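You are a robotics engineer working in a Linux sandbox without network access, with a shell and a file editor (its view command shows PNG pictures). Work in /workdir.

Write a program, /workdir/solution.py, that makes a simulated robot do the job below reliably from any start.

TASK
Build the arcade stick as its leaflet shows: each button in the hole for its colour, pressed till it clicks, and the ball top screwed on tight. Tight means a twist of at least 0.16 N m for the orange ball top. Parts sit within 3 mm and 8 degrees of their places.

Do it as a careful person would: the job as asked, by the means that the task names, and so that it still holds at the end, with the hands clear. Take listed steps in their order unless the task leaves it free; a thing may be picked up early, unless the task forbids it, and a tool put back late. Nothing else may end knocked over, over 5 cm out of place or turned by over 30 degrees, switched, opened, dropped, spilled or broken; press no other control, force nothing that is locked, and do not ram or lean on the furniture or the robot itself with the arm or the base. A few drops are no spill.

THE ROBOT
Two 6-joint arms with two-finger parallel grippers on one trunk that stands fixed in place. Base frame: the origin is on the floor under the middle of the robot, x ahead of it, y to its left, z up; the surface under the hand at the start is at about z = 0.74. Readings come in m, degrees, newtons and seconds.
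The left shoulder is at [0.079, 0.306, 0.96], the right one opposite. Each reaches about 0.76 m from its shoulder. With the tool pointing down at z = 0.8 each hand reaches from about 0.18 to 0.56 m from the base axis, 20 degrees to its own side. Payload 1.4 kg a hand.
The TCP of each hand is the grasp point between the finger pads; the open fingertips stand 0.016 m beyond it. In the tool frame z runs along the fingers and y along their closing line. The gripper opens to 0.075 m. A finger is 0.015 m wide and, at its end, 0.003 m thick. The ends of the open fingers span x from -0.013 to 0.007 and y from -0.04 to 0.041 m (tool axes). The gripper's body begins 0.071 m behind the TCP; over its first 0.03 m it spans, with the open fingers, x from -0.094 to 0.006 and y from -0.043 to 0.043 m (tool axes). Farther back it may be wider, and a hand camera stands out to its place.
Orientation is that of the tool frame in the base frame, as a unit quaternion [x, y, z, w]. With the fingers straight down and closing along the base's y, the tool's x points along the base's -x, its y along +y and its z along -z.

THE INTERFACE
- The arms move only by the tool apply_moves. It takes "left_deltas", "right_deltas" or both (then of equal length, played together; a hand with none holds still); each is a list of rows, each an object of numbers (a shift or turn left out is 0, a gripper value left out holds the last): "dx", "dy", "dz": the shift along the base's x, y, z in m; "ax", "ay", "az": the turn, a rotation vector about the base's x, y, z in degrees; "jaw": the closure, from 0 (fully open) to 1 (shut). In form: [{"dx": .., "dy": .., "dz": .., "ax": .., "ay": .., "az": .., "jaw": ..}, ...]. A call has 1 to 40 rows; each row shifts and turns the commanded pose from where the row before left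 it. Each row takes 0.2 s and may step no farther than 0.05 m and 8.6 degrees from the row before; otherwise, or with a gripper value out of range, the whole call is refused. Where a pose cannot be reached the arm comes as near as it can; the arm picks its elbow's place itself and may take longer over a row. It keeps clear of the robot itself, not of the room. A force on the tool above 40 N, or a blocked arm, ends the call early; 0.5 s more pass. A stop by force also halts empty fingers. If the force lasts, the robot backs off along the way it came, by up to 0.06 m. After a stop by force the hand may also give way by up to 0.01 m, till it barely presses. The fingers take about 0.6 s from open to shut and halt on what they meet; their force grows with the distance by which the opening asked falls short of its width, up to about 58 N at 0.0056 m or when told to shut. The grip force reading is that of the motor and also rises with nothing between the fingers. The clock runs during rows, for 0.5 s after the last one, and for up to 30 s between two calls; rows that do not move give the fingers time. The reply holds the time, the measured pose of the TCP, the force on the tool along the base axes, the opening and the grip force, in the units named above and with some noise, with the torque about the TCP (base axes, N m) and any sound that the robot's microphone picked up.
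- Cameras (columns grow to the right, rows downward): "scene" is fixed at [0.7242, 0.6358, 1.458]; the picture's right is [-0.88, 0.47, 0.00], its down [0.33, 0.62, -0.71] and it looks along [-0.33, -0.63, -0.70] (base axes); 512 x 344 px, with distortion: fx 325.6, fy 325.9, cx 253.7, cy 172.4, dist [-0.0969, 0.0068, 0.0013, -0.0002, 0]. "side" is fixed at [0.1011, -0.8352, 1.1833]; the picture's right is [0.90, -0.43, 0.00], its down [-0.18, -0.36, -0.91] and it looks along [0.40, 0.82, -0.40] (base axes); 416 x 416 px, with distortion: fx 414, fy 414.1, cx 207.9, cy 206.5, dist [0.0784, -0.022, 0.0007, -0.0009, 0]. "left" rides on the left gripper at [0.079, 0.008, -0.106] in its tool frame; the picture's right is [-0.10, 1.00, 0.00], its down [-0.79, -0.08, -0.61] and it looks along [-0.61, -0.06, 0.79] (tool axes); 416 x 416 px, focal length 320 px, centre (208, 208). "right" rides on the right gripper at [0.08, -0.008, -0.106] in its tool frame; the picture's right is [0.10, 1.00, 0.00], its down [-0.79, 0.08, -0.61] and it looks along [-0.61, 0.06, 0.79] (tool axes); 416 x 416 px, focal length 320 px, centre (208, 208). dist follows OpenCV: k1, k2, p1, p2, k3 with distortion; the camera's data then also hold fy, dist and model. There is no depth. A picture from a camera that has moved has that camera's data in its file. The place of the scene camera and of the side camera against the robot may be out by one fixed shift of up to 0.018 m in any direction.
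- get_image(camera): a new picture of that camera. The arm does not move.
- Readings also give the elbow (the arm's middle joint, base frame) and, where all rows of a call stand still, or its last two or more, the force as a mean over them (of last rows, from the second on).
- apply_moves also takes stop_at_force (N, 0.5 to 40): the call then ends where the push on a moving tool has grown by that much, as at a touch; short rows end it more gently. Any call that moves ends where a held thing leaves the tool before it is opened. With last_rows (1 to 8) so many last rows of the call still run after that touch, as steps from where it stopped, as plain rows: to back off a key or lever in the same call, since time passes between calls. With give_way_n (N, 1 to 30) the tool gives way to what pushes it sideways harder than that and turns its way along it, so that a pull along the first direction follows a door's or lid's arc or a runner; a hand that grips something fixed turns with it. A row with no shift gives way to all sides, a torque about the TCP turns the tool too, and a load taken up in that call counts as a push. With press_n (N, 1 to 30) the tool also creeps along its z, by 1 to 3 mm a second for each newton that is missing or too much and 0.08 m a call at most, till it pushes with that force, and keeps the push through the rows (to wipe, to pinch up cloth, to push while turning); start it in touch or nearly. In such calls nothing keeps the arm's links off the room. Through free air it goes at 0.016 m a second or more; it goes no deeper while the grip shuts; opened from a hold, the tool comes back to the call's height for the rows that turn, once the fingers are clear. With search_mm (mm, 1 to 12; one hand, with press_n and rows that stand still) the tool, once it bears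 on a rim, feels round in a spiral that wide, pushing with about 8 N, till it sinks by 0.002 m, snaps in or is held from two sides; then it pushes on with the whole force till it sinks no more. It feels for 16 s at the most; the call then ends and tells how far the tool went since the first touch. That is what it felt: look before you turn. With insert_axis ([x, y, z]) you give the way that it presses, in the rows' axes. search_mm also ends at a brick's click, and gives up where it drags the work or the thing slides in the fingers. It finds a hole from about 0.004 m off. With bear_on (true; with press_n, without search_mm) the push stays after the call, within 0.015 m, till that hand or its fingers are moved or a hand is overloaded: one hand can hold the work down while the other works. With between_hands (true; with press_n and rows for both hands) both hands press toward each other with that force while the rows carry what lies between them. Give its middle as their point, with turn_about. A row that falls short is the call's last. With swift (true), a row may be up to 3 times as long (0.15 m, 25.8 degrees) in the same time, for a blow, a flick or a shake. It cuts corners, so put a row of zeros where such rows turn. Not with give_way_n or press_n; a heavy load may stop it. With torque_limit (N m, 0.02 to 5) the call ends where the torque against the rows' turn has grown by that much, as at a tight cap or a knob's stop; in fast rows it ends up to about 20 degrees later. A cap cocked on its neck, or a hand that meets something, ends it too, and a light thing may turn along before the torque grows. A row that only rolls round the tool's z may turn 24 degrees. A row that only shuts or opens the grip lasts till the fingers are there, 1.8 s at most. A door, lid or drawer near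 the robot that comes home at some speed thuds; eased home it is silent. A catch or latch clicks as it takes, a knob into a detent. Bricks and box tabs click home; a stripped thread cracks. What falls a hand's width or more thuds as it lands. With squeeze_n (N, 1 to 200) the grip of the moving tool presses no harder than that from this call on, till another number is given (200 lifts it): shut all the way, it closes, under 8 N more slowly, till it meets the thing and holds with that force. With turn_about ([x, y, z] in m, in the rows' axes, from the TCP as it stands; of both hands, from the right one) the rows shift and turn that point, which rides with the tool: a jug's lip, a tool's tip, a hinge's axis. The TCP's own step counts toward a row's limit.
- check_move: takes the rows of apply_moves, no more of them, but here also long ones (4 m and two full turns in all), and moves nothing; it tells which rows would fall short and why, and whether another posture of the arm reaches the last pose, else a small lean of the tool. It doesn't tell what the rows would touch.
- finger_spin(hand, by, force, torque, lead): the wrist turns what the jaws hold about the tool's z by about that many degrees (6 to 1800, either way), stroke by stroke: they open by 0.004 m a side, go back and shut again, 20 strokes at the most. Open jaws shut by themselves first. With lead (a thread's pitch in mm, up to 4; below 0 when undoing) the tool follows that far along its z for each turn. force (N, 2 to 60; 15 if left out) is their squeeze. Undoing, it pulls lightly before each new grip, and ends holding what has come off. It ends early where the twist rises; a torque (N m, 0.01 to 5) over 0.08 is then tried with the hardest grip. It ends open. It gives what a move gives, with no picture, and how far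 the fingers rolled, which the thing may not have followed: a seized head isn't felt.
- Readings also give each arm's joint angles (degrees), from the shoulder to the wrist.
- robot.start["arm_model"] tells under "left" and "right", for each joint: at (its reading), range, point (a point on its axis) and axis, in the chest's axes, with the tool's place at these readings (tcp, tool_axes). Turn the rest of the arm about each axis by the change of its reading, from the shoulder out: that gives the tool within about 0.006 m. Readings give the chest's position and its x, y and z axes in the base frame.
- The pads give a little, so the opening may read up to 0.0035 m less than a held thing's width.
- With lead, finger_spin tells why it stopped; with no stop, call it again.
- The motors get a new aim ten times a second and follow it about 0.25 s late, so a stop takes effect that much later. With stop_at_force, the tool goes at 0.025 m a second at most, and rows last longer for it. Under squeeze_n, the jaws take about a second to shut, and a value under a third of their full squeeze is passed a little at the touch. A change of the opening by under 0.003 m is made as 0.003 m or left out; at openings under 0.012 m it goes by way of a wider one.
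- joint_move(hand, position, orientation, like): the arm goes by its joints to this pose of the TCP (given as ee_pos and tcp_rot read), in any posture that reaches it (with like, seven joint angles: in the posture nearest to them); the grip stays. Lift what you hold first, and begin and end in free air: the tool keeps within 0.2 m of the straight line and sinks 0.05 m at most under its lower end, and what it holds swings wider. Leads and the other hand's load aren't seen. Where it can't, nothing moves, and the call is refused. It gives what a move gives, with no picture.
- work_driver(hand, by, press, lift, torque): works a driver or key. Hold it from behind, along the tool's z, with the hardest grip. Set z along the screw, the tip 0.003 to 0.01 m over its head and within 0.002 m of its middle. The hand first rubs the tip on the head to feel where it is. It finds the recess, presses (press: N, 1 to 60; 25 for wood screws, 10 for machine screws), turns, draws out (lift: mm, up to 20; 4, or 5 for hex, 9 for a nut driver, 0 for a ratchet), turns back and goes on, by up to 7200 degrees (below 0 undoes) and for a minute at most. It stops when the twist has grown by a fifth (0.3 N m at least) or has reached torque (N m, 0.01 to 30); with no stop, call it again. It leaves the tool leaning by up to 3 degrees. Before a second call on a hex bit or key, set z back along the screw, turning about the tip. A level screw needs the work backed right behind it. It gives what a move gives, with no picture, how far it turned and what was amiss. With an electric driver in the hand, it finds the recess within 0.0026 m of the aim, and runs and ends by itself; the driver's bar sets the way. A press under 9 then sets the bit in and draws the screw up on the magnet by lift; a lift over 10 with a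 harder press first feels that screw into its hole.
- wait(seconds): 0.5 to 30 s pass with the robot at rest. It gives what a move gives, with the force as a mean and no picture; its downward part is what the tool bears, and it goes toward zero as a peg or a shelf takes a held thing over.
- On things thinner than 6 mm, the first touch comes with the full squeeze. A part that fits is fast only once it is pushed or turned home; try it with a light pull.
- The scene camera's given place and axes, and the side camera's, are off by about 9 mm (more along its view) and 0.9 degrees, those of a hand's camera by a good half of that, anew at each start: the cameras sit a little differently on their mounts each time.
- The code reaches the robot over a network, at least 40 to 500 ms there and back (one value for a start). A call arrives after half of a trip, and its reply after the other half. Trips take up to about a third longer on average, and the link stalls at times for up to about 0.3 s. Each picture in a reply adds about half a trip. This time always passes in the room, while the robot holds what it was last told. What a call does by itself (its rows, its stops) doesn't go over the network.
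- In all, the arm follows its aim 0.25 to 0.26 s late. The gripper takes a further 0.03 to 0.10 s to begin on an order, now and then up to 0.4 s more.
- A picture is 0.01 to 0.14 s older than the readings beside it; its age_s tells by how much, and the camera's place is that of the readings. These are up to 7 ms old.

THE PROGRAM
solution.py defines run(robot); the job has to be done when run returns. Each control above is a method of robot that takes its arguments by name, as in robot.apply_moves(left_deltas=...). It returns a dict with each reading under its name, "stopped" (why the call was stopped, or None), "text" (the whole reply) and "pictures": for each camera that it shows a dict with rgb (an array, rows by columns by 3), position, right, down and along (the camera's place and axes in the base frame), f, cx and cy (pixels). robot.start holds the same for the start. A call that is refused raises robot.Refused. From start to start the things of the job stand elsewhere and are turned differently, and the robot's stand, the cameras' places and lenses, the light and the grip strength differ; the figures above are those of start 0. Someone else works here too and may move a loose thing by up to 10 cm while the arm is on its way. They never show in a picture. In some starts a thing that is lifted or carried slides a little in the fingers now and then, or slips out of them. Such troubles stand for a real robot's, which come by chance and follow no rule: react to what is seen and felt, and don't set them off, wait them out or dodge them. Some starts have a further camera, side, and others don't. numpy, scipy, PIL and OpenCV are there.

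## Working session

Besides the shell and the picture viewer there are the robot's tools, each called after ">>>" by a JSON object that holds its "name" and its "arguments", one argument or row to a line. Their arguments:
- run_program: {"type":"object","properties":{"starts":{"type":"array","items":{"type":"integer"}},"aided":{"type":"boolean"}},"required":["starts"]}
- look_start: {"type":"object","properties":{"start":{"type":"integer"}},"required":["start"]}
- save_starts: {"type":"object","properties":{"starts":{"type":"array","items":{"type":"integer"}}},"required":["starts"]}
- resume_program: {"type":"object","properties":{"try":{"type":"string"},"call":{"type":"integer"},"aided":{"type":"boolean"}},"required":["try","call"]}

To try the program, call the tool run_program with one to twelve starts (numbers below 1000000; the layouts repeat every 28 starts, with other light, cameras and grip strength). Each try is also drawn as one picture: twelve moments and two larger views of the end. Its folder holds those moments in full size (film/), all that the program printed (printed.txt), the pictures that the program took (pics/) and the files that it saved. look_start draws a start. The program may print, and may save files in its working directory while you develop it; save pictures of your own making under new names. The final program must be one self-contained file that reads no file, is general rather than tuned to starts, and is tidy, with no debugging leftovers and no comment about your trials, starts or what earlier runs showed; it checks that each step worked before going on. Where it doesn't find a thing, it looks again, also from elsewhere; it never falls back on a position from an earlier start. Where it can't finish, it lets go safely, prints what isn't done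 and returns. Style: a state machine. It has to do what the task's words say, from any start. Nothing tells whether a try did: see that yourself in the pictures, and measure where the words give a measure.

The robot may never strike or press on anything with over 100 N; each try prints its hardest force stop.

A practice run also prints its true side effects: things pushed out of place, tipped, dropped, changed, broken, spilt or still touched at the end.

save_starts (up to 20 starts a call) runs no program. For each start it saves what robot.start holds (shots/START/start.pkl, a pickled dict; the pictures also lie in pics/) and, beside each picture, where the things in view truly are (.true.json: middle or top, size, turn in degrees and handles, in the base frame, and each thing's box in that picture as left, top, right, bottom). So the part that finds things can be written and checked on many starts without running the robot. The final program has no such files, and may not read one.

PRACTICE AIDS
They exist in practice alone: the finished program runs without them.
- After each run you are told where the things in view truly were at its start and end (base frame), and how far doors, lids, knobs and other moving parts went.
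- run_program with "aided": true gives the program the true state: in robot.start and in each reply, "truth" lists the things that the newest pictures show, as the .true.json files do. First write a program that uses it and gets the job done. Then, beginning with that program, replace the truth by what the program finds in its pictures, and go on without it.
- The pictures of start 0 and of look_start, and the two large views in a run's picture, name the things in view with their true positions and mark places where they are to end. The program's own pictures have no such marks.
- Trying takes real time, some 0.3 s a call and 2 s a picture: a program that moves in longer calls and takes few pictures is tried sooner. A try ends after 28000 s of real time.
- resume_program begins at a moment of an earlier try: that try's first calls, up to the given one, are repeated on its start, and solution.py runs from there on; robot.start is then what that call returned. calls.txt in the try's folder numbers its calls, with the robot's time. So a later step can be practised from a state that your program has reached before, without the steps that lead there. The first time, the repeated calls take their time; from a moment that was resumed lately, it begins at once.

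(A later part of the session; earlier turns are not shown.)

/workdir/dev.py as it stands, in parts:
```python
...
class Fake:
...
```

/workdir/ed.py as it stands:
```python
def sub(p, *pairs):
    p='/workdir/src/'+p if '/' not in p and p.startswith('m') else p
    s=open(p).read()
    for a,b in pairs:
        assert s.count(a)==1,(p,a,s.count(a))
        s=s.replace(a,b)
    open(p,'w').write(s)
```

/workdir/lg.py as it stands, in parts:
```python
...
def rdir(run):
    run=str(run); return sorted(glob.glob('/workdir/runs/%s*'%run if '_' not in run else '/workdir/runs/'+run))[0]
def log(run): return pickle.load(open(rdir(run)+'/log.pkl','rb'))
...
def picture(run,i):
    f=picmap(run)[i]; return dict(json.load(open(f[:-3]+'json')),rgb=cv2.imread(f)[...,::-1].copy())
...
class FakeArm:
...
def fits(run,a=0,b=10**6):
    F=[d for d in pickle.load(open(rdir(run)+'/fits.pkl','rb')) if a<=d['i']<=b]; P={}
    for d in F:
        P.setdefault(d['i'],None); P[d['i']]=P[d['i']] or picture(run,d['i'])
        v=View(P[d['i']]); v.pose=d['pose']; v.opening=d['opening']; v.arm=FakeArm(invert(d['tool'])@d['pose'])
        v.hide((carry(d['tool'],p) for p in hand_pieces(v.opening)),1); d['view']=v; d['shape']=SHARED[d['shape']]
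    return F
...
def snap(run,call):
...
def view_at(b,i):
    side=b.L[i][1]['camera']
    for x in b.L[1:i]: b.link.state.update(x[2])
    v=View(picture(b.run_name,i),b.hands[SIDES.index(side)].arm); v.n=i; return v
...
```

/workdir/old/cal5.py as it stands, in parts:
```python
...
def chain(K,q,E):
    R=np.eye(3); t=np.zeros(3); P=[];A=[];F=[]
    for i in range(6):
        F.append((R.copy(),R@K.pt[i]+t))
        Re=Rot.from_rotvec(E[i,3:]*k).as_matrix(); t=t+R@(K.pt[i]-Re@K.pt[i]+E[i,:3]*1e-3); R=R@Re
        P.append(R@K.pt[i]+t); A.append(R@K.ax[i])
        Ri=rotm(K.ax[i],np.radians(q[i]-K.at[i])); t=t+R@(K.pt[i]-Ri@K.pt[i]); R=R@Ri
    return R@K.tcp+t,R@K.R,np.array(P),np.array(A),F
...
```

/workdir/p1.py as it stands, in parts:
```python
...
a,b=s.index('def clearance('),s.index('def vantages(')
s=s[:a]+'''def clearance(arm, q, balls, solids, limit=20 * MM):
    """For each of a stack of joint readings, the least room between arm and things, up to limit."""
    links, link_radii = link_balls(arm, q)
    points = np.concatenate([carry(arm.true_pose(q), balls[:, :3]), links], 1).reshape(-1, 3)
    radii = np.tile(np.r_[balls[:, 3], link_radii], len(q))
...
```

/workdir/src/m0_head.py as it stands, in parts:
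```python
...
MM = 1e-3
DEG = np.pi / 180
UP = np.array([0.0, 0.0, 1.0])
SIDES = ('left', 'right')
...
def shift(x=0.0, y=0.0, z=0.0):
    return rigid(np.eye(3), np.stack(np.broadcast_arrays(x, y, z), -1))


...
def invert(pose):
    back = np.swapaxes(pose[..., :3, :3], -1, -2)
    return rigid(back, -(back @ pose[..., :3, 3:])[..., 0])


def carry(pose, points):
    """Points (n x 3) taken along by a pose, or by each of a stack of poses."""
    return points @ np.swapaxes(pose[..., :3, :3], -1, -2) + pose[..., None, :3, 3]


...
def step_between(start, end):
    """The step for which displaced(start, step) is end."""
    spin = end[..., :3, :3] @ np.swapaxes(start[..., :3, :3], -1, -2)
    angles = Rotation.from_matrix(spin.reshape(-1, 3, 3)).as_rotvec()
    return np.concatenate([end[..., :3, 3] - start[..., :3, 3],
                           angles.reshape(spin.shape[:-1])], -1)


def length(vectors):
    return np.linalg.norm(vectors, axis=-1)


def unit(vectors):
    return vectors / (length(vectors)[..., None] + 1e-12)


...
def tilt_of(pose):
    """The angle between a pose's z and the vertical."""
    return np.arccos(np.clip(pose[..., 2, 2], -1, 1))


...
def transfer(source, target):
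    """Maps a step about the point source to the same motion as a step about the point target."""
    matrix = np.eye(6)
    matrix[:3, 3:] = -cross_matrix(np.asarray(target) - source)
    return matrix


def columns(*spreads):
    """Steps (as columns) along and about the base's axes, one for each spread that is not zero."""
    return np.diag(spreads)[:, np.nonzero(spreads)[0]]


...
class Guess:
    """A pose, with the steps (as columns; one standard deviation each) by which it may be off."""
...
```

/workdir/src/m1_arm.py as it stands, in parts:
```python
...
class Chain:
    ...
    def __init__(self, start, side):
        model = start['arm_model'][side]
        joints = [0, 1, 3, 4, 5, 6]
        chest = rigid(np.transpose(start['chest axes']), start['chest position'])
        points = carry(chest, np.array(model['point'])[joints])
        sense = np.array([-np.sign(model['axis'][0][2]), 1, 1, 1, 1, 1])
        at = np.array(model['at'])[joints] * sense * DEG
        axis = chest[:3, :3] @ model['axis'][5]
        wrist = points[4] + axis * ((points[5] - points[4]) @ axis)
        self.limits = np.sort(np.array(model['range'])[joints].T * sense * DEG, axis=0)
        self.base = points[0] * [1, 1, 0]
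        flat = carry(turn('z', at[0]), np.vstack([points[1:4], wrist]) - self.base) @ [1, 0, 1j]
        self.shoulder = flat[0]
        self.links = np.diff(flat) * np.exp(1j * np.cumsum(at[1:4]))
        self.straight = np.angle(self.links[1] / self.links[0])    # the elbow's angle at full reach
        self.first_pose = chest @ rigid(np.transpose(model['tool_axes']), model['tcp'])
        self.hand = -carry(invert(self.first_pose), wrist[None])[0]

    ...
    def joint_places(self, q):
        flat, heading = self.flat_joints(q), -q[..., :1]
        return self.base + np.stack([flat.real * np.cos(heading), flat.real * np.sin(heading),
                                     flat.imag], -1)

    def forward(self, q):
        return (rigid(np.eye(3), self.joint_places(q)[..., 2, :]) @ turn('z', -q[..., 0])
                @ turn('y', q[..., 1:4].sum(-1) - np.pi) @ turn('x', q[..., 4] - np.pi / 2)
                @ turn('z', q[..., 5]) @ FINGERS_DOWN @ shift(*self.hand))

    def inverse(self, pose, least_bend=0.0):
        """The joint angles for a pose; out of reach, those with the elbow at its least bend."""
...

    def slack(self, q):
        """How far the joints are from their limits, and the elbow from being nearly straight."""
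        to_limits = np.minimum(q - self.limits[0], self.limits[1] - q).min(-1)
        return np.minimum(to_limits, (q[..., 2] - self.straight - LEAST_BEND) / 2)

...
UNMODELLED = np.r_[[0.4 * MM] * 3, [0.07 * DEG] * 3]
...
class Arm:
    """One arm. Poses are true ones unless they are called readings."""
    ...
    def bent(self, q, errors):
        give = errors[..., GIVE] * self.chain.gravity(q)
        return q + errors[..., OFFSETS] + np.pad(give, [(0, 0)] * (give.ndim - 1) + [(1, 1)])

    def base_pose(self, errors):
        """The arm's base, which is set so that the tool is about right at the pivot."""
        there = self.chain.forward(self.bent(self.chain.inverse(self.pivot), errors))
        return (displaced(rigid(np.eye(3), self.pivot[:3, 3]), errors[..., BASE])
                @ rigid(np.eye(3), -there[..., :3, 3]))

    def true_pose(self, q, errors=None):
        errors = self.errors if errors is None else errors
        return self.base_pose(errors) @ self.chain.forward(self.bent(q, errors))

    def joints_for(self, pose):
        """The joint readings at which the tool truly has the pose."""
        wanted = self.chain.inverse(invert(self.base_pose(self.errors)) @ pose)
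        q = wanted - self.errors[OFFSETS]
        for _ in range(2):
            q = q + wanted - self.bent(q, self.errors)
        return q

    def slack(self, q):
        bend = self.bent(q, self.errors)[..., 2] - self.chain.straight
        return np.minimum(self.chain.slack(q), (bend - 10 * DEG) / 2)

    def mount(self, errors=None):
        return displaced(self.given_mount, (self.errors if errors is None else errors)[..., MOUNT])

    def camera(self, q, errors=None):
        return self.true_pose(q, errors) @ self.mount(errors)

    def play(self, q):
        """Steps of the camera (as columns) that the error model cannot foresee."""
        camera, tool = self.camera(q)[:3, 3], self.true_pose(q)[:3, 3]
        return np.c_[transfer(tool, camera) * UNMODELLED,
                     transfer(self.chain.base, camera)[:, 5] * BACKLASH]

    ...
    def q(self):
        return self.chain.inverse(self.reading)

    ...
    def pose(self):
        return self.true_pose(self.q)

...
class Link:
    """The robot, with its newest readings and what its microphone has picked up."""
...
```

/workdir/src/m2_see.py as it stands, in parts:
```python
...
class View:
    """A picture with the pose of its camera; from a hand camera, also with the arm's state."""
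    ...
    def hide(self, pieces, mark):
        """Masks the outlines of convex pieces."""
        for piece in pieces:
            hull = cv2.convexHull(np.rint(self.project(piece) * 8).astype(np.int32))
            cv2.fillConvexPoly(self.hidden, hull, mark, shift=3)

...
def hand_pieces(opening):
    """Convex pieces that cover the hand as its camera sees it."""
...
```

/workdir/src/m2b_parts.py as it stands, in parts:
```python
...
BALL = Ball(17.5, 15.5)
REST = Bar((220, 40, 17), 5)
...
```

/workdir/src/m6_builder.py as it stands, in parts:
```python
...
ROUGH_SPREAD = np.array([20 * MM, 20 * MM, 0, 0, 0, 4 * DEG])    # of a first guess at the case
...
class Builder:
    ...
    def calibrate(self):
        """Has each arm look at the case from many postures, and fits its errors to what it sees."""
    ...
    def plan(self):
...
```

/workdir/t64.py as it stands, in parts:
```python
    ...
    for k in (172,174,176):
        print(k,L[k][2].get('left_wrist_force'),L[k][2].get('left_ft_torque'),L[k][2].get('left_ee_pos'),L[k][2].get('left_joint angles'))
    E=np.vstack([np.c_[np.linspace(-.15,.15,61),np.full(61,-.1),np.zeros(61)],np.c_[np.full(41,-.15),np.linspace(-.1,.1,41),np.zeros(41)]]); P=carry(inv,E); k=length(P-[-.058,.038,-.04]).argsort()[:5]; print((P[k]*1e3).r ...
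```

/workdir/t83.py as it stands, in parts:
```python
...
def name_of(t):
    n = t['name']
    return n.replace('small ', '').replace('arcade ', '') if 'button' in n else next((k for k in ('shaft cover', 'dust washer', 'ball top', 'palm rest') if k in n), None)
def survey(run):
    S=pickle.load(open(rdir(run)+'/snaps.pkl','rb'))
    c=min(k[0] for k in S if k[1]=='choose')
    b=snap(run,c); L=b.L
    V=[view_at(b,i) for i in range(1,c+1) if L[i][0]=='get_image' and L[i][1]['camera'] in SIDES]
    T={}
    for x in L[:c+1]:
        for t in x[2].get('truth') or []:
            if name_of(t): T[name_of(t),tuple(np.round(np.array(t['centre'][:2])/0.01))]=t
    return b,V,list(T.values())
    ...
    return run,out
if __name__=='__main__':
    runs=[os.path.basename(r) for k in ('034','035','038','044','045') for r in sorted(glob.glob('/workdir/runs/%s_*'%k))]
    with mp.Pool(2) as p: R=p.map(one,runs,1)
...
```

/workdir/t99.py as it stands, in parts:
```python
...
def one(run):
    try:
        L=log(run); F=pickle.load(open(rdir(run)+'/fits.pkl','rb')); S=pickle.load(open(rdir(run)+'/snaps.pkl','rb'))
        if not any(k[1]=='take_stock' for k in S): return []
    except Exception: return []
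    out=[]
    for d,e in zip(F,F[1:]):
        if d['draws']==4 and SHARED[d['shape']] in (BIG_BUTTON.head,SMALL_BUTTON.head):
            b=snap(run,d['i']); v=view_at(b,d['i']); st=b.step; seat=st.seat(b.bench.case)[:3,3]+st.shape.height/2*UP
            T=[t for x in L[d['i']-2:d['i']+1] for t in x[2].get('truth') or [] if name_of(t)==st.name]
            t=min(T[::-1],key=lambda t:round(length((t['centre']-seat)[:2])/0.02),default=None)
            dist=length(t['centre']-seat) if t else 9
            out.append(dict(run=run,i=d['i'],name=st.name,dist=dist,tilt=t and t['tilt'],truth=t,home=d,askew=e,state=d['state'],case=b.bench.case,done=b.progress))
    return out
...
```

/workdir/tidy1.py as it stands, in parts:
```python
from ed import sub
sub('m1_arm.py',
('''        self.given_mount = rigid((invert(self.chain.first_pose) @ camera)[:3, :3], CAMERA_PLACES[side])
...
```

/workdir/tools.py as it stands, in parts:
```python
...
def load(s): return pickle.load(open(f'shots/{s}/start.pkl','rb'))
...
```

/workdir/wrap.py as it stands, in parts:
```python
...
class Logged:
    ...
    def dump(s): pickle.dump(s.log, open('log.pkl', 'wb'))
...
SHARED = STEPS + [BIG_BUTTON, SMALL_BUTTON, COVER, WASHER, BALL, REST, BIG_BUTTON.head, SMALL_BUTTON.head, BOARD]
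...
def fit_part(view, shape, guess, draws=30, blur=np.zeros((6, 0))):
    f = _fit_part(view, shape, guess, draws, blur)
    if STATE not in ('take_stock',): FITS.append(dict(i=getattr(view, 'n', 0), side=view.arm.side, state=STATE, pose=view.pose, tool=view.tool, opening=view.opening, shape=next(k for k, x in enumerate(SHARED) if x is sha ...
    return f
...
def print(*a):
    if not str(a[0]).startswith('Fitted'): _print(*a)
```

View /workdir/v/a.png

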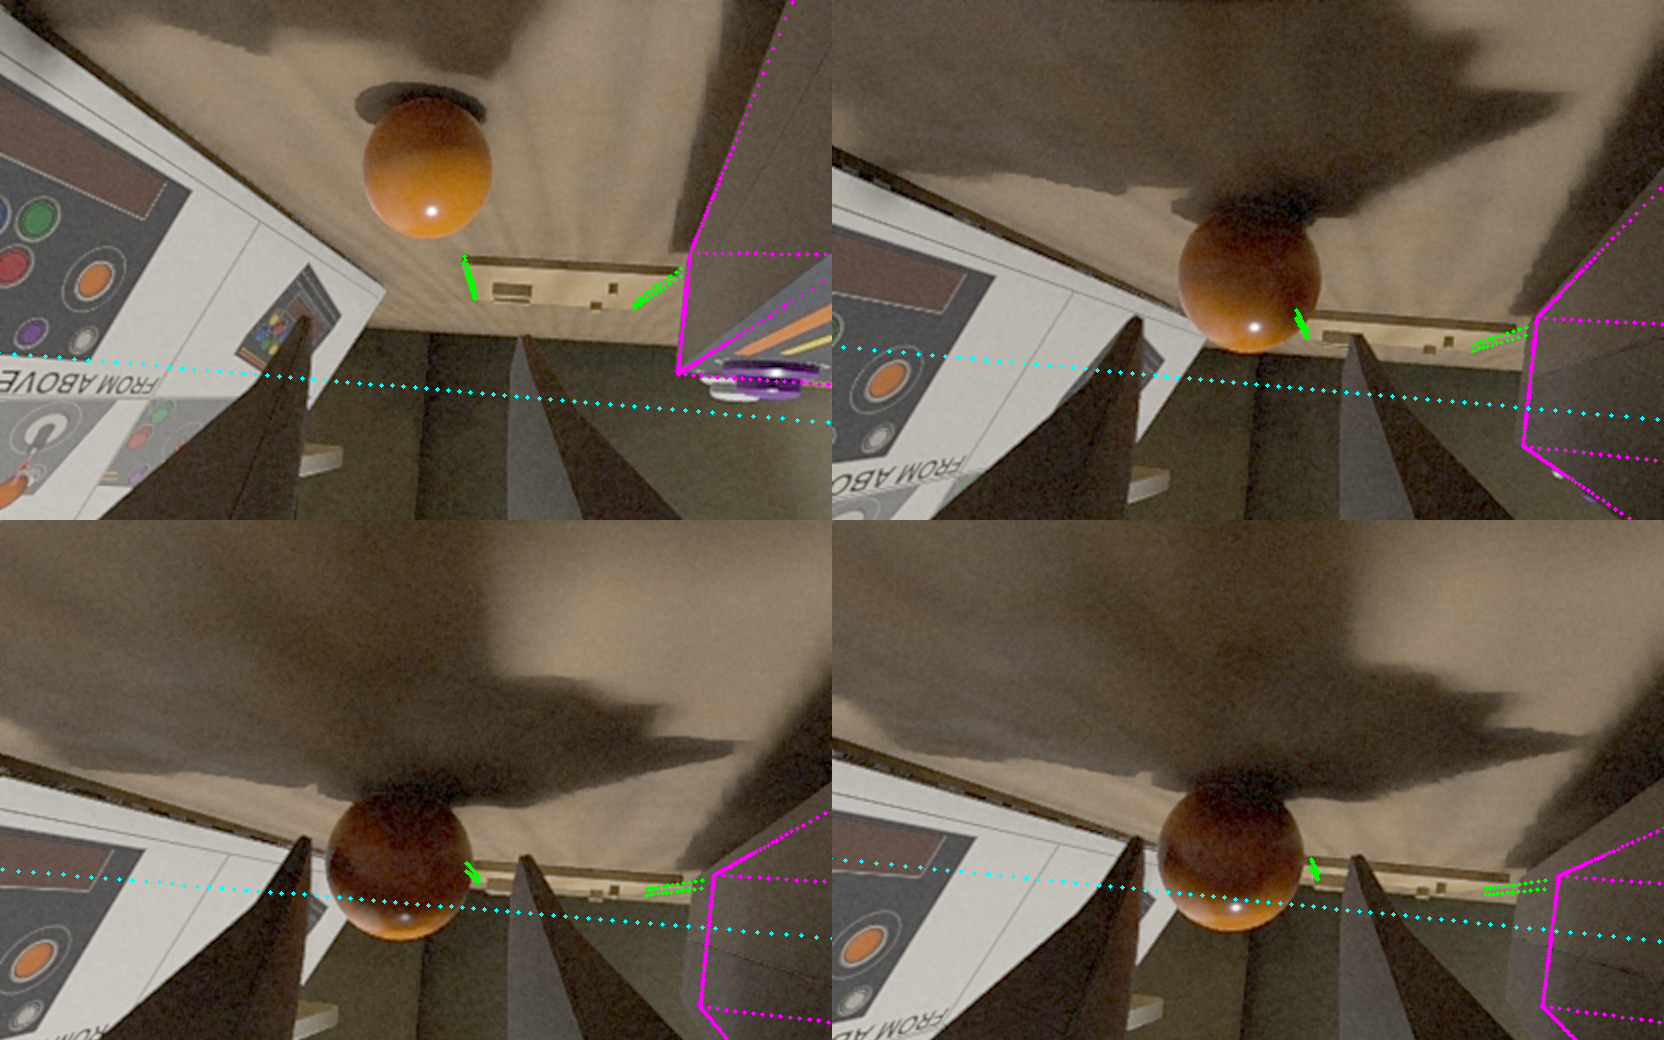

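```bash
cd /workdir && cat > t106.py <<'E'
from t83 import *
def one(run):
    try: L=log(run); F=pickle.load(open(rdir(run)+'/fits.pkl','rb')); S=pickle.load(open(rdir(run)+'/snaps.pkl','rb')); c=min(k[0] for k in S if k[1]=='choose'); b=snap(run,c)
    except Exception: return []
    ct=next(t for x in L for t in x[2].get('truth') or [] if 'case' in t['name']); out=[]
    for d in F:
        sh=SHARED[d['shape']]
        if d['state']!='pick' or sh is REST or d['i']>=len(L): continue
        a=b.hands[SIDES.index(d['side'])].arm; q=a.joints_for(d['tool'])
        v=View(picture(run,d['i'])); v.pose=d['pose']; v.opening=d['opening']; v.arm=FakeArm(invert(d['tool'])@d['pose']); v.hide((carry(d['tool'],p) for p in hand_pieces(v.opening)),1)
        if q[2]<50*DEG:
            f=fit_part(v,sh,Guess(d['seen'],columns(5*MM,5*MM,2*MM,0,0,0)),draws=1); seen,score=f.seen,f.score
        else: seen,score=d['seen'],d['score']
        p=carry(seen,np.array([[0,0,sh.height/2]]))[0]
        T=[np.array(t['centre']) for t in L[d['i']][2].get('truth') or [] if name_of(t)]
        if not T or score<0.45: continue
        t=min(T,key=lambda t:length(t-p))
        if length(t-p)>0.03: continue
        out.append(dict(run=run,i=d['i'],side=d['side'],q=q,p=p,t=t,eye=d['pose'][:3,3],tool=d['tool'],base=a.chain.base,errors=a.errors,off=b.bench.case[:3,3]-np.r_[ct['centre'][:2],0.796],J=L[d['i']-1][2].get(d['side']+'_joint angles'),score=score))
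    return out
if __name__=='__main__':
    runs=[os.path.basename(r) for k in ('034','035','038','044','045','046') for r in sorted(glob.glob('/workdir/runs/%s_*'%k))]
    with mp.Pool(2) as p: O=sum(p.map(one,runs,1),[])
    pickle.dump(O,open('t106.pkl','wb'))
    q3=np.array([o['q'][2] for o in O])/DEG
    E=np.array([[ (o['p']-o['t']-o['off'])@u for u in (unit((o['t']-o['base'])*[1,1,0]),np.cross(UP,unit((o['t']-o['base'])*[1,1,0])),UP)] for o in O])*1e3
    for lo,hi in ((20,28),(28,30),(30,32),(32,34),(34,36),(36,38),(38,41),(41,45),(45,50),(50,60),(60,80),(80,100),(100,140)):
        m=(q3>=lo)&(q3<hi)
        if m.any(): print(lo,hi,m.sum(),'radial',np.percentile(E[m,0],[5,25,50,75,95]).round(1),'tang',np.percentile(E[m,1],[5,50,95]).round(1),'z',np.percentile(E[m,2],[5,50,95]).round(1))
E
OMP_NUM_THREADS=1 python3 t106.py
```

```text
20 28 2 radial [15.  17.7 21.1 24.5 27.2] tang [3.1 4.7 6.2] z [-0.4  0.4  1.1]
28 30 7 radial [12.2 12.6 12.8 13.  13.7] tang [-5.3 -3.6 -0.3] z [-2.4 -1.1  1.5]
30 32 18 radial [ 2.5  3.8  4.3  9.5 11.5] tang [-2.9 -1.8  1.2] z [-1.4 -0.   1.1]
32 34 5 radial [1.2 1.6 1.8 3.4 7.3] tang [-2.7 -1.5  1.8] z [-0.7 -0.6 -0.4]
34 36 12 radial [-0.9  1.1  1.6  5.1 12.2] tang [-1.7 -0.1  3.7] z [-1.  -0.3  1.3]
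36 38 36 radial [-0.8  0.8  3.5  5.4  6.9] tang [-1.8 -0.2  3. ] z [-1.2 -0.2  0.6]
38 41 100 radial [-1.3  0.6  1.4  2.9  5.6] tang [-2.8  0.1  2.5] z [-1.7 -0.1  1.5]
41 45 290 radial [-1.4  0.5  2.   2.9  5. ] tang [-2.9  0.2  3.1] z [-2.1 -0.1  1.4]
45 50 461 radial [-1.6  0.2  1.7  2.6  4.9] tang [-2.5  0.1  3. ] z [-2.1 -0.1  1.3]
50 60 534 radial [-1.7  0.1  1.3  2.4  4.7] tang [-2.1 -0.   2.1] z [-1.4  0.   1.3]
60 80 329 radial [-2.4 -0.4  0.5  1.5  3.1] tang [-1.7  0.2  1.7] z [-1.4  0.2  1.4]
80 100 275 radial [-2.8 -0.8  0.6  1.5  5. ] tang [-1.8  0.2  2.1] z [-1.5 -0.2  1.4]
100 140 721 radial [-1.6  0.   1.   2.1  4.4] tang [-1.9  0.1  1.9] z [-1.4 -0.1  1.1]
```

```bash
cd /workdir; cat > t107.py <<'E'
from t83 import *
O=pickle.load(open('t106.pkl','rb'))
A={}
for o in O:
    k=o['run'],o['side']
    if k not in A:
        st=log(o['run'])[0][2]; A[k]=Arm(Link(Fake(st)),o['side'])
    a=A[k]; a.errors=o['errors']; q=a.bent(o['q'],a.errors); J=a.chain.joint_places(q)
    B=a.base_pose(a.errors); d=carry(B,J[1][None])[0]-J[1]
    u=unit(J[1]-a.chain.base-[0,0,a.chain.shoulder.imag]); o['dr']=d@u; o['b']=q[2]-a.chain.straight
    o['pred']=o['dr']**2/(4*0.258*np.sin(o['b']/2)**2); o['e']=(o['p']-o['t']-o['off'])@u; o['d']=d
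G={}
for o in O: G.setdefault((o['run'],o['side'],tuple(o['t'].round(2))),[]).append(o)
rows=[]
for k,g in G.items():
    hi=max(g,key=lambda o:o['b']); lo=min(g,key=lambda o:o['b'])
    if lo['b']<25*DEG and hi['b']>lo['b']+3*DEG: rows.append((k[0][:3]+k[0][9:],lo['i'],hi['b']/DEG,lo['b']/DEG,lo['dr']*1e3,(lo['pred']-hi['pred'])*1e3,(lo['e']-hi['e'])*1e3,lo['errors'][9]/DEG,lo['errors'][10]/DEG))
for r in sorted(rows,key=lambda r:r[4]): print('%s %d  b %.0f-%.0f dr %.1f pred %.1f obs %.1f  off4 %.1f off5 %.1f'%r)
pickle.dump(O,open('t107.pkl','wb'))
E
OMP_NUM_THREADS=1 python3 t107.py
```

```text
03432 375  b 30-24 dr -21.8 pred 3.5 obs 0.7  off4 -3.0 off5 -0.4
03418 254  b 34-23 dr -16.0 pred 3.7 obs 1.7  off4 -3.6 off5 -0.5
038101 366  b 30-24 dr -15.1 pred 1.8 obs 0.3  off4 -2.8 off5 -0.2
03418 154  b 32-23 dr -15.0 pred 2.6 obs 0.3  off4 -3.6 off5 -0.5
038102 247  b 35-23 dr -15.0 pred 2.8 obs 2.1  off4 -3.5 off5 -0.5
044158 290  b 35-24 dr -14.8 pred 2.5 obs 2.0  off4 -3.5 off5 -0.5
038102 155  b 33-24 dr -14.1 pred 2.3 obs 0.0  off4 -3.5 off5 -0.5
044158 158  b 33-24 dr -14.0 pred 2.1 obs -0.1  off4 -3.5 off5 -0.5
045162 428  b 36-17 dr -12.1 pred 5.2 obs 3.4  off4 -2.7 off5 1.0
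03422 451  b 42-23 dr -10.9 pred 2.1 obs 1.2  off4 -2.5 off5 1.0
044150 327  b 34-25 dr -8.5 pred 0.7 obs -0.1  off4 -1.0 off5 2.5
03551 400  b 32-22 dr -6.7 pred 0.6 obs 0.3  off4 -2.1 off5 -0.7
045163 379  b 34-23 dr -6.4 pred 0.5 obs 0.5  off4 -2.0 off5 -0.8
044150 301  b 31-25 dr -4.8 pred 0.2 obs 0.3  off4 -1.0 off5 2.5
045155 425  b 30-25 dr -3.2 pred 0.1 obs 0.3  off4 -0.6 off5 0.6
03443 412  b 29-25 dr -3.0 pred 0.1 obs -0.1  off4 -0.5 off5 0.7
03418 319  b 31-25 dr -2.6 pred 0.1 obs -0.5  off4 0.0 off5 0.6
046187 186  b 36-24 dr -1.4 pred 0.0 obs -1.6  off4 -0.3 off5 -2.2
046166 444  b 29-24 dr 0.5 pred 0.0 obs 1.6  off4 1.0 off5 1.3
03893 425  b 31-25 dr 3.5 pred 0.1 obs 0.3  off4 1.3 off5 -0.5
03893 453  b 36-18 dr 3.9 pred 0.5 obs 0.6  off4 1.3 off5 -0.5
03561 392  b 30-25 dr 3.9 pred 0.0 obs 0.2  off4 1.1 off5 -0.3
03441 180  b 34-21 dr 4.4 pred 0.4 obs -0.3  off4 1.4 off5 0.1
0349 435  b 36-18 dr 4.6 pred 0.6 obs -0.4  off4 1.4 off5 -0.5
046177 444  b 35-18 dr 5.1 pred 0.8 obs -0.1  off4 1.3 off5 -0.5
03441 397  b 20-17 dr 5.4 pred 0.4 obs 0.4  off4 1.4 off5 0.1
044149 459  b 35-17 dr 5.5 pred 1.1 obs 1.1  off4 1.4 off5 -0.5
046184 410  b 25-21 dr 6.4 pred 0.5 obs 0.9  off4 1.5 off5 2.5
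03544 400  b 28-22 dr 6.8 pred 0.6 obs -0.1  off4 1.4 off5 2.6
03542 391  b 26-22 dr 6.8 pred 0.2 obs -0.1  off4 3.1 off5 -0.7
03422 170  b 28-23 dr 7.0 pred 0.5 obs -0.5  off4 1.5 off5 -1.6
03878 241  b 32-23 dr 7.5 pred 0.5 obs -0.6  off4 1.6 off5 -1.6
03561 335  b 31-23 dr 10.4 pred 0.9 obs 0.6  off4 3.9 off5 -0.5
03433 223  b 24-18 dr 13.9 pred 3.4 obs 2.3  off4 3.9 off5 -0.4
03561 217  b 28-20 dr 14.4 pred 3.3 obs 3.9  off4 3.9 off5 -0.5
046165 163  b 44-14 dr 15.7 pred 13.9 obs 13.0  off4 4.4 off5 -2.7
046165 558  b 31-15 dr 16.3 pred 12.3 obs 12.2  off4 4.4 off5 -2.7
03553 470  b 30-18 dr 16.5 pred 7.2 obs 4.8  off4 4.3 off5 -2.8
045154 211  b 27-23 dr 16.8 pred 2.3 obs 2.3  off4 4.4 off5 1.8
03423 387  b 34-13 dr 17.0 pred 19.7 obs 25.3  off4 4.4 off5 -1.4
03423 383  b 20-14 dr 17.1 pred 11.4 obs 6.3  off4 4.4 off5 -1.4
03542 201  b 26-17 dr 18.5 pred 8.7 obs 5.4  off4 4.0 off5 1.8
```

```bash
cd /workdir && cat > t108.py <<'E'
from t83 import *
O=pickle.load(open('t107.pkl','rb')); Lk=0.258
def make(lam,gain):
    def true_pose(self,q,errors=None):
        errors=self.errors if errors is None else errors
        q=self.bent(q,errors); B=self.base_pose(errors); pose=B@self.chain.forward(q)
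        end=self.chain.joint_places(q)[...,1,:]; u=unit(end-self.chain.base-self.chain.shoulder.imag*UP)
        dr=(((B[...,:3,:3]@end[...,None])[...,0]+B[...,:3,3]-end)*u).sum(-1)*gain
        b=q[...,2]-self.chain.straight; s=Lk*np.sin(b/2); db=-dr*s/(s*s+lam**2+1e-9)
        short=2*Lk*(np.cos(b/2)-np.cos((b+db)/2))+dr
        pose[...,:3,3]-=short[...,None]*u
        return pose
    return true_pose
runs=sorted({o['run'] for o in O if o['b']<27*DEG}); B={}
for run in runs:
    S=pickle.load(open(rdir(run)+'/snaps.pkl','rb')); c=min(k[0] for k in S if k[1]=='choose'); b=snap(run,c)
    b.ct=next(t for x in b.L for t in x[2].get('truth') or [] if 'case' in t['name']); b.L=None; b.bench.terrain=None; B[run]=b
def trial(p):
    Arm.true_pose=make(*p); rows=[]; mis=[]
    for run,b in B.items():
        for h in b.hands:
            a=h.arm; G={}
            os_=[o for o in O if o['run']==run and o['side']==a.side]
            if not any(o['b']<27*DEG for o in os_): continue
            a.calibrate(b.bench.case,ROUGH_SPREAD*1e-3); mis+=list(a.misfits)
            for o in os_:
                old=a.base_pose(o['errors'])@a.chain.forward(a.bent(o['q'],o['errors']))@a.mount(o['errors'])
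                p_=carry(a.camera(o['q'])@invert(old),o['p'][None])[0]
                G.setdefault(tuple(o['t'].round(2)),[]).append((o['b'],p_-o['t']-o['off'],unit((o['t']-o['base'])*[1,1,0]),o['dr']))
            for g in G.values():
                hi=max(g,key=lambda o:o[0]); lo=min(g,key=lambda o:o[0])
                if lo[0]<27*DEG and hi[0]>lo[0]+3*DEG: rows.append((lo[0]/DEG,lo[3]*1e3,(lo[1]-hi[1])@lo[2]*1e3,lo[1]@lo[2]*1e3))
    R=np.array(rows); big=abs(R[:,1])>10
    return p,'misfit %.3f'%np.mean(np.minimum(mis,4)**2),'drift rms %.2f abs rms %.2f sd %.2f'%(np.sqrt((R[:,2]**2).mean()),np.sqrt((R[:,3]**2).mean()),R[:,3].std()),'neg',R[big&(R[:,1]<0),2].round(1),'pos',R[big&(R[:,1]>0),2].round(1)
if __name__=='__main__':
    with mp.Pool(2) as p:
        for r in p.map(trial,[(0,0),(0,0.8),(0,0.9),(0,1),(0.005,1),(0.01,1),(0.015,1),(0.02,1),(0.01,0.9),(0.015,0.9)],1): print(*r)
E
OMP_NUM_THREADS=1 python3 t108.py
```

```text
(0, 0) misfit 3.451 drift rms 3.80 abs rms 5.62 sd 4.66 neg [-0.1  1.4  1.2  0.4  0.2 -0.2  2.1  0.5 -0.4  1.7  3.3  0.1  1.5] pos [ 6.1 24.5  2.2  1.2  5.2  4.5  3.9  0.6  0.9  1.9  1.8 13.  12.3]
(0, 0.8) misfit 3.088 drift rms 1.60 abs rms 2.92 sd 2.56 neg [-1.6 -0.7  0.4 -1.6 -0.7 -1.5  0.6 -0.7 -1.6  0.3  1.1 -0.8  0.9] pos [-1.7 11.3 -0.2  0.7 -0.7 -1.   1.7 -0.   0.6  0.4  1.2  2.8  3.2]
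(0, 0.9) misfit 3.101 drift rms 1.33 abs rms 2.49 sd 2.33 neg [-1.9 -1.2  0.3 -2.  -0.9 -1.8  0.2 -1.  -1.8 -0.1  0.6 -1.1  0.7] pos [-3.9  7.4 -0.9  0.6 -2.4 -3.   1.  -0.2  0.6 -0.1  1.  -0.6  0.3]
(0, 1) misfit 3.152 drift rms 1.55 abs rms 2.50 sd 2.47 neg [-2.3 -1.7  0.2 -2.5 -1.1 -2.1 -0.2 -1.3 -2.1 -0.4  0.2 -1.3  0.6] pos [-6.5  3.1 -1.7  0.5 -4.3 -5.1  0.3 -0.4  0.5 -0.6  0.8 -4.2 -3. ]
(0.005, 1) misfit 3.149 drift rms 1.49 abs rms 2.45 sd 2.42 neg [-2.2 -1.5  0.2 -2.4 -1.1 -2.  -0.1 -1.2 -2.  -0.3  0.4 -1.2  0.6] pos [-5.9  4.  -1.7  0.4 -4.1 -4.9  0.3 -0.5  0.5 -0.6  0.8 -3.8 -2.6]
(0.01, 1) misfit 3.150 drift rms 1.40 abs rms 2.37 sd 2.31 neg [-1.9 -1.1  0.4 -2.  -0.9 -1.8  0.2 -1.  -1.8 -0.1  0.9 -1.1  0.8] pos [-4.4  6.1 -1.5  0.4 -3.5 -4.4  0.4 -0.5  0.4 -0.5  0.8 -2.6 -1.5]
(0.015, 1) misfit 3.174 drift rms 1.42 abs rms 2.35 sd 2.23 neg [-1.5 -0.5  0.6 -1.5 -0.6 -1.4  0.7 -0.7 -1.5  0.4  1.7 -0.9  1. ] pos [-2.5  8.7 -1.2  0.4 -2.7 -3.8  0.5 -0.5  0.4 -0.5  0.8 -1.2 -0. ]
(0.02, 1) misfit 3.243 drift rms 1.58 abs rms 2.42 sd 2.22 neg [-0.9  0.2  0.9 -0.9 -0.3 -0.9  1.3 -0.3 -1.   0.9  2.8 -0.6  1.2] pos [-0.9 11.1 -0.9  0.3 -1.9 -3.2  0.6 -0.6  0.4 -0.4  0.7  0.1  1.4]
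(0.01, 0.9) misfit 3.094 drift rms 1.44 abs rms 2.55 sd 2.33 neg [-1.6 -0.7  0.5 -1.6 -0.7 -1.5  0.6 -0.7 -1.6  0.3  1.3 -0.9  0.9] pos [-2.3  9.8 -0.8  0.6 -1.8 -2.5  1.1 -0.3  0.5 -0.   1.   0.6  1.4]
(0.015, 0.9) misfit 3.107 drift rms 1.61 abs rms 2.65 sd 2.36 neg [-1.2 -0.2  0.7 -1.2 -0.5 -1.1  1.  -0.5 -1.2  0.6  2.1 -0.7  1.1] pos [-0.9 11.7 -0.6  0.5 -1.2 -2.1  1.1 -0.3  0.5 -0.   1.   1.6  2.4]
```

```bash
cd /workdir && python3 - <<'E'
from ed import sub
sub('m1_arm.py',
('''        self.first_pose = chest @''','''        self.span = abs(self.links[:2]).sum()
        self.first_pose = chest @'''),
('''    def slack(self, q):
        """How far the joints are from their limits, and the elbow from being nearly straight."""
''','''    def fold(self, q):
        """The share of its full span that the arm loses by the bend of its elbow."""
        return 1 - np.cos((q[..., 2] - self.straight) / 2)

    def refolded(self, q, fold):
        """The joint angles with another fold, which moves the hand along the line of the arm."""
        upper, fore = abs(self.links[:2]) / self.span
        change = self.straight + 2 * np.arccos(1 - fold) - q[..., 2]
        return q + change[..., None] * [0, -fore, 1, -upper, 0, 0]

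    def slack(self, q):
        """How far the joints are from their limits, and the elbow from being nearly straight."""
'''),
('''    def true_pose(self, q, errors=None):
        errors = self.errors if errors is None else errors
        return self.base_pose(errors) @ self.chain.forward(self.bent(q, errors))
''','''    def strain(self, q, base):
        """The shift of the base along the arm, as a share of its span. The elbow has to make up
        for it, so the hand stays short of its readings as the elbow gets straight."""
        end = self.chain.joint_places(q)[..., 1, :]
        moved = (base[..., :3, :3] @ end[..., None])[..., 0] + base[..., :3, 3]
        along = unit(end - self.chain.base - self.chain.shoulder.imag * UP)
        return 0.9 * abs(((moved - end) * along).sum(-1)) / self.chain.span

    def true_pose(self, q, errors=None, strained=1.0):
        errors = self.errors if errors is None else errors
        base, q = self.base_pose(errors), self.bent(q, errors)
        fold = self.chain.fold(q)
        fold = fold + strained * self.strain(q, base) ** 2 / (4 * np.maximum(fold, 0.005))
        return base @ self.chain.forward(self.chain.refolded(q, fold))
'''),
('''        wanted = self.chain.inverse(invert(self.base_pose(self.errors)) @ pose)
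        q = wanted''','''        base = self.base_pose(self.errors)
        wanted = self.chain.inverse(invert(base) @ pose)
        fold, strain = self.chain.fold(wanted), self.strain(wanted, base)
        fold = (fold + np.sqrt(np.maximum(fold ** 2 - strain ** 2, 0))) / 2
        wanted = self.chain.refolded(wanted, fold)
        q = wanted'''),
('''        bend = self.bent(q, self.errors)[..., 2] - self.chain.straight
        return np.minimum(self.chain.slack(q), (bend - 10 * DEG) / 2)
''','''        bent = self.bent(q, self.errors)
        farthest = 2 * np.arccos(1 - self.strain(bent, self.base_pose(self.errors)) / 2)
        bend = bent[..., 2] - self.chain.straight - np.maximum(farthest, 10 * DEG)
        return np.minimum(self.chain.slack(q), bend / 2)
'''),
('''        return np.c_[transfer(tool, camera) * UNMODELLED,
''','''        stretch = np.r_[self.true_pose(q, strained=1.25)[:3, 3] - tool, 0, 0, 0]
        return np.c_[transfer(tool, camera) * UNMODELLED, stretch,
'''))
E
python3 lint.py; cat > t109.py <<'E'
from t83 import *
b=snap('046_start165',460); a=b.hands[1].arm; a.calibrate(b.bench.case,ROUGH_SPREAD*1e-3)
q=np.array([-16.3,83,29.8,21.7,134.3,41.3])*DEG
for q3 in (100,60,45,40,37,35,33,31,28):
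    q[2]=q3*DEG; q[3]=(134-83-q3)*DEG; P=a.true_pose(q); q_=a.joints_for(P)
    print(q3,'slack %.1f'%(a.slack(q)/DEG),'back',((q_-q)/DEG).round(2),(step_between(P,a.true_pose(q_))[:3]*1e3).round(2),'play',(a.play(q)[:3,6]*1e3).round(1))
for i in (464,466,468,492,494,496,498,500):
    v=view_at(b,i); g=Guess(shift(0.668,-0.015,0.7555-BALL.middle[2]),columns(8*MM,8*MM,8*MM,0,0,0)); f=fit_part(v,BALL,g); print(i,'free fit',(carry(f.seen,BALL.middle[None])[0]*1e3).round(1),f.score)
b=snap('046_start165',460); b.hands[1].arm.calibrate(b.bench.case,ROUGH_SPREAD*1e-3);b.hands[0].arm.calibrate(b.bench.case,ROUGH_SPREAD*1e-3); print(b.plan(),b.slides); print(b.plan(), b.transfer.cost,b.transfer.arm.side,180-tilt_of(b.transfer.take)/DEG, b.transfer.arm.joints_for(b.transfer.take)/DEG)
E
python3 t109.py; cat t94.py
```

```text
unused globals {'button_step', '_', 'run'}
unused attrs set()
unused methods set()
long [] trailing [] lines 2795 blank3 0
100 slack 32.7 back [-0.  0. -0.  0.  0. -0.] [-0.  0. -0.] play [-0.1 -0.   0.1]
60 slack 12.2 back [-0.  0. -0.  0.  0. -0.] [ 0.  0. -0.] play [-0.5 -0.2  0.1]
45 slack 4.7 back [-0.  0. -0.  0.  0. -0.] [ 0.  0. -0.] play [-1.1 -0.4  0.2]
40 slack 2.2 back [-0.  0. -0.  0.  0. -0.] [ 0.  0. -0.] play [-1.5 -0.6  0.2]
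37 slack 0.7 back [-0.    0.01 -0.02  0.01  0.   -0.  ] [ 0.  0. -0.] play [-1.9 -0.7  0.2]
35 slack -0.3 back [ 0.   -0.51  1.04 -0.53  0.   -0.  ] [ 0.  0. -0.] play [-2.3 -0.8  0.2]
33 slack -1.3 back [-0.   -2.63  5.38 -2.75  0.   -0.  ] [ 0.  0. -0.] play [-2.8 -1.   0.2]
31 slack -2.3 back [-0.   -4.98 10.21 -5.22  0.   -0.  ] [ 0.  0. -0.] play [-3.5 -1.3  0.1]
28 slack -3.7 back [-0.   -9.23 18.92 -9.67  0.   -0.  ] [ 0.  0. -0.] play [-5.  -1.9  0.1]
464 free fit [658.3   2.7 755. ] 0.7035692530371747
466 free fit [657.5   5.  754.6] 0.620885750253166
468 free fit [656.1   4.5 754.9] 0.6500098209315434
492 free fit [657.9   3.7 754.8] 0.7316015941874715
494 free fit [657.7   5.  754.8] 0.6257890307313946
496 free fit [656.4   4.3 754.7] 0.616455607925201
498 free fit [655.7   3.  754.3] 0.6610901455696958
500 free fit [653.3  -0.8 754.7] 0.6468441361238034
from t93 import *
def one(s):
    b=Builder(Fake(load(s))); B=bench_of(s); B.terrain=Flat(B); b.bench=B; out=[]
    for h in b.hands: h.bench=B; h.park=lambda:None; h.drag=lambda tool,way:out.append('slide %s at %d'%((way[:2]*1e3).round(),b.progress))
    b.sees_case=lambda p:True
    for st in STEPS:
        b.choose(); t0=time.process_time()
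        while b.slides[b.progress]<MOST_SLIDES and (A:=b.awkward_steps()):
            a0=[round(b.awkwardness(x,B),1) for x in A]; b.slides[b.progress]+=1; b.make_room(); out.append('%s %s->%s %.0fs'%([x.name for x in A],a0,[round(b.awkwardness(x,B),1) for x in A],time.process_time()-t0))
        B.loose.remove(b.part); B.fitted.append(st)
    return s,out
if __name__=='__main__':
    for s,out in Pool(2).imap(one,range(28)):
        if out: print(s,*out,sep=' | ')Traceback (most recent call last):
  File "/workdir/t109.py", line 9, in <module>
    b=snap('046_start165',460); b.hands[1].arm.calibrate(b.bench.case,ROUGH_SPREAD*1e-3);b.hands[0].arm.calibrate(b.bench.case,ROUGH_SPREAD*1e-3); print(b.plan(),b.slides); print(b.plan(), b.transfer.cost,b.transfer.arm.side,180-tilt_of(b.transfer.take)/DEG, b.transfer.arm.joints_for(b.transfer.take)/DEG)
                                                                                                                                                         ~~~~~~^^
  File "/workdir/src/m6_builder.py", line 196, in plan
    raise Setback(f'the {part.name} is out of reach')
core.Setback: the ball top is out of reach
```

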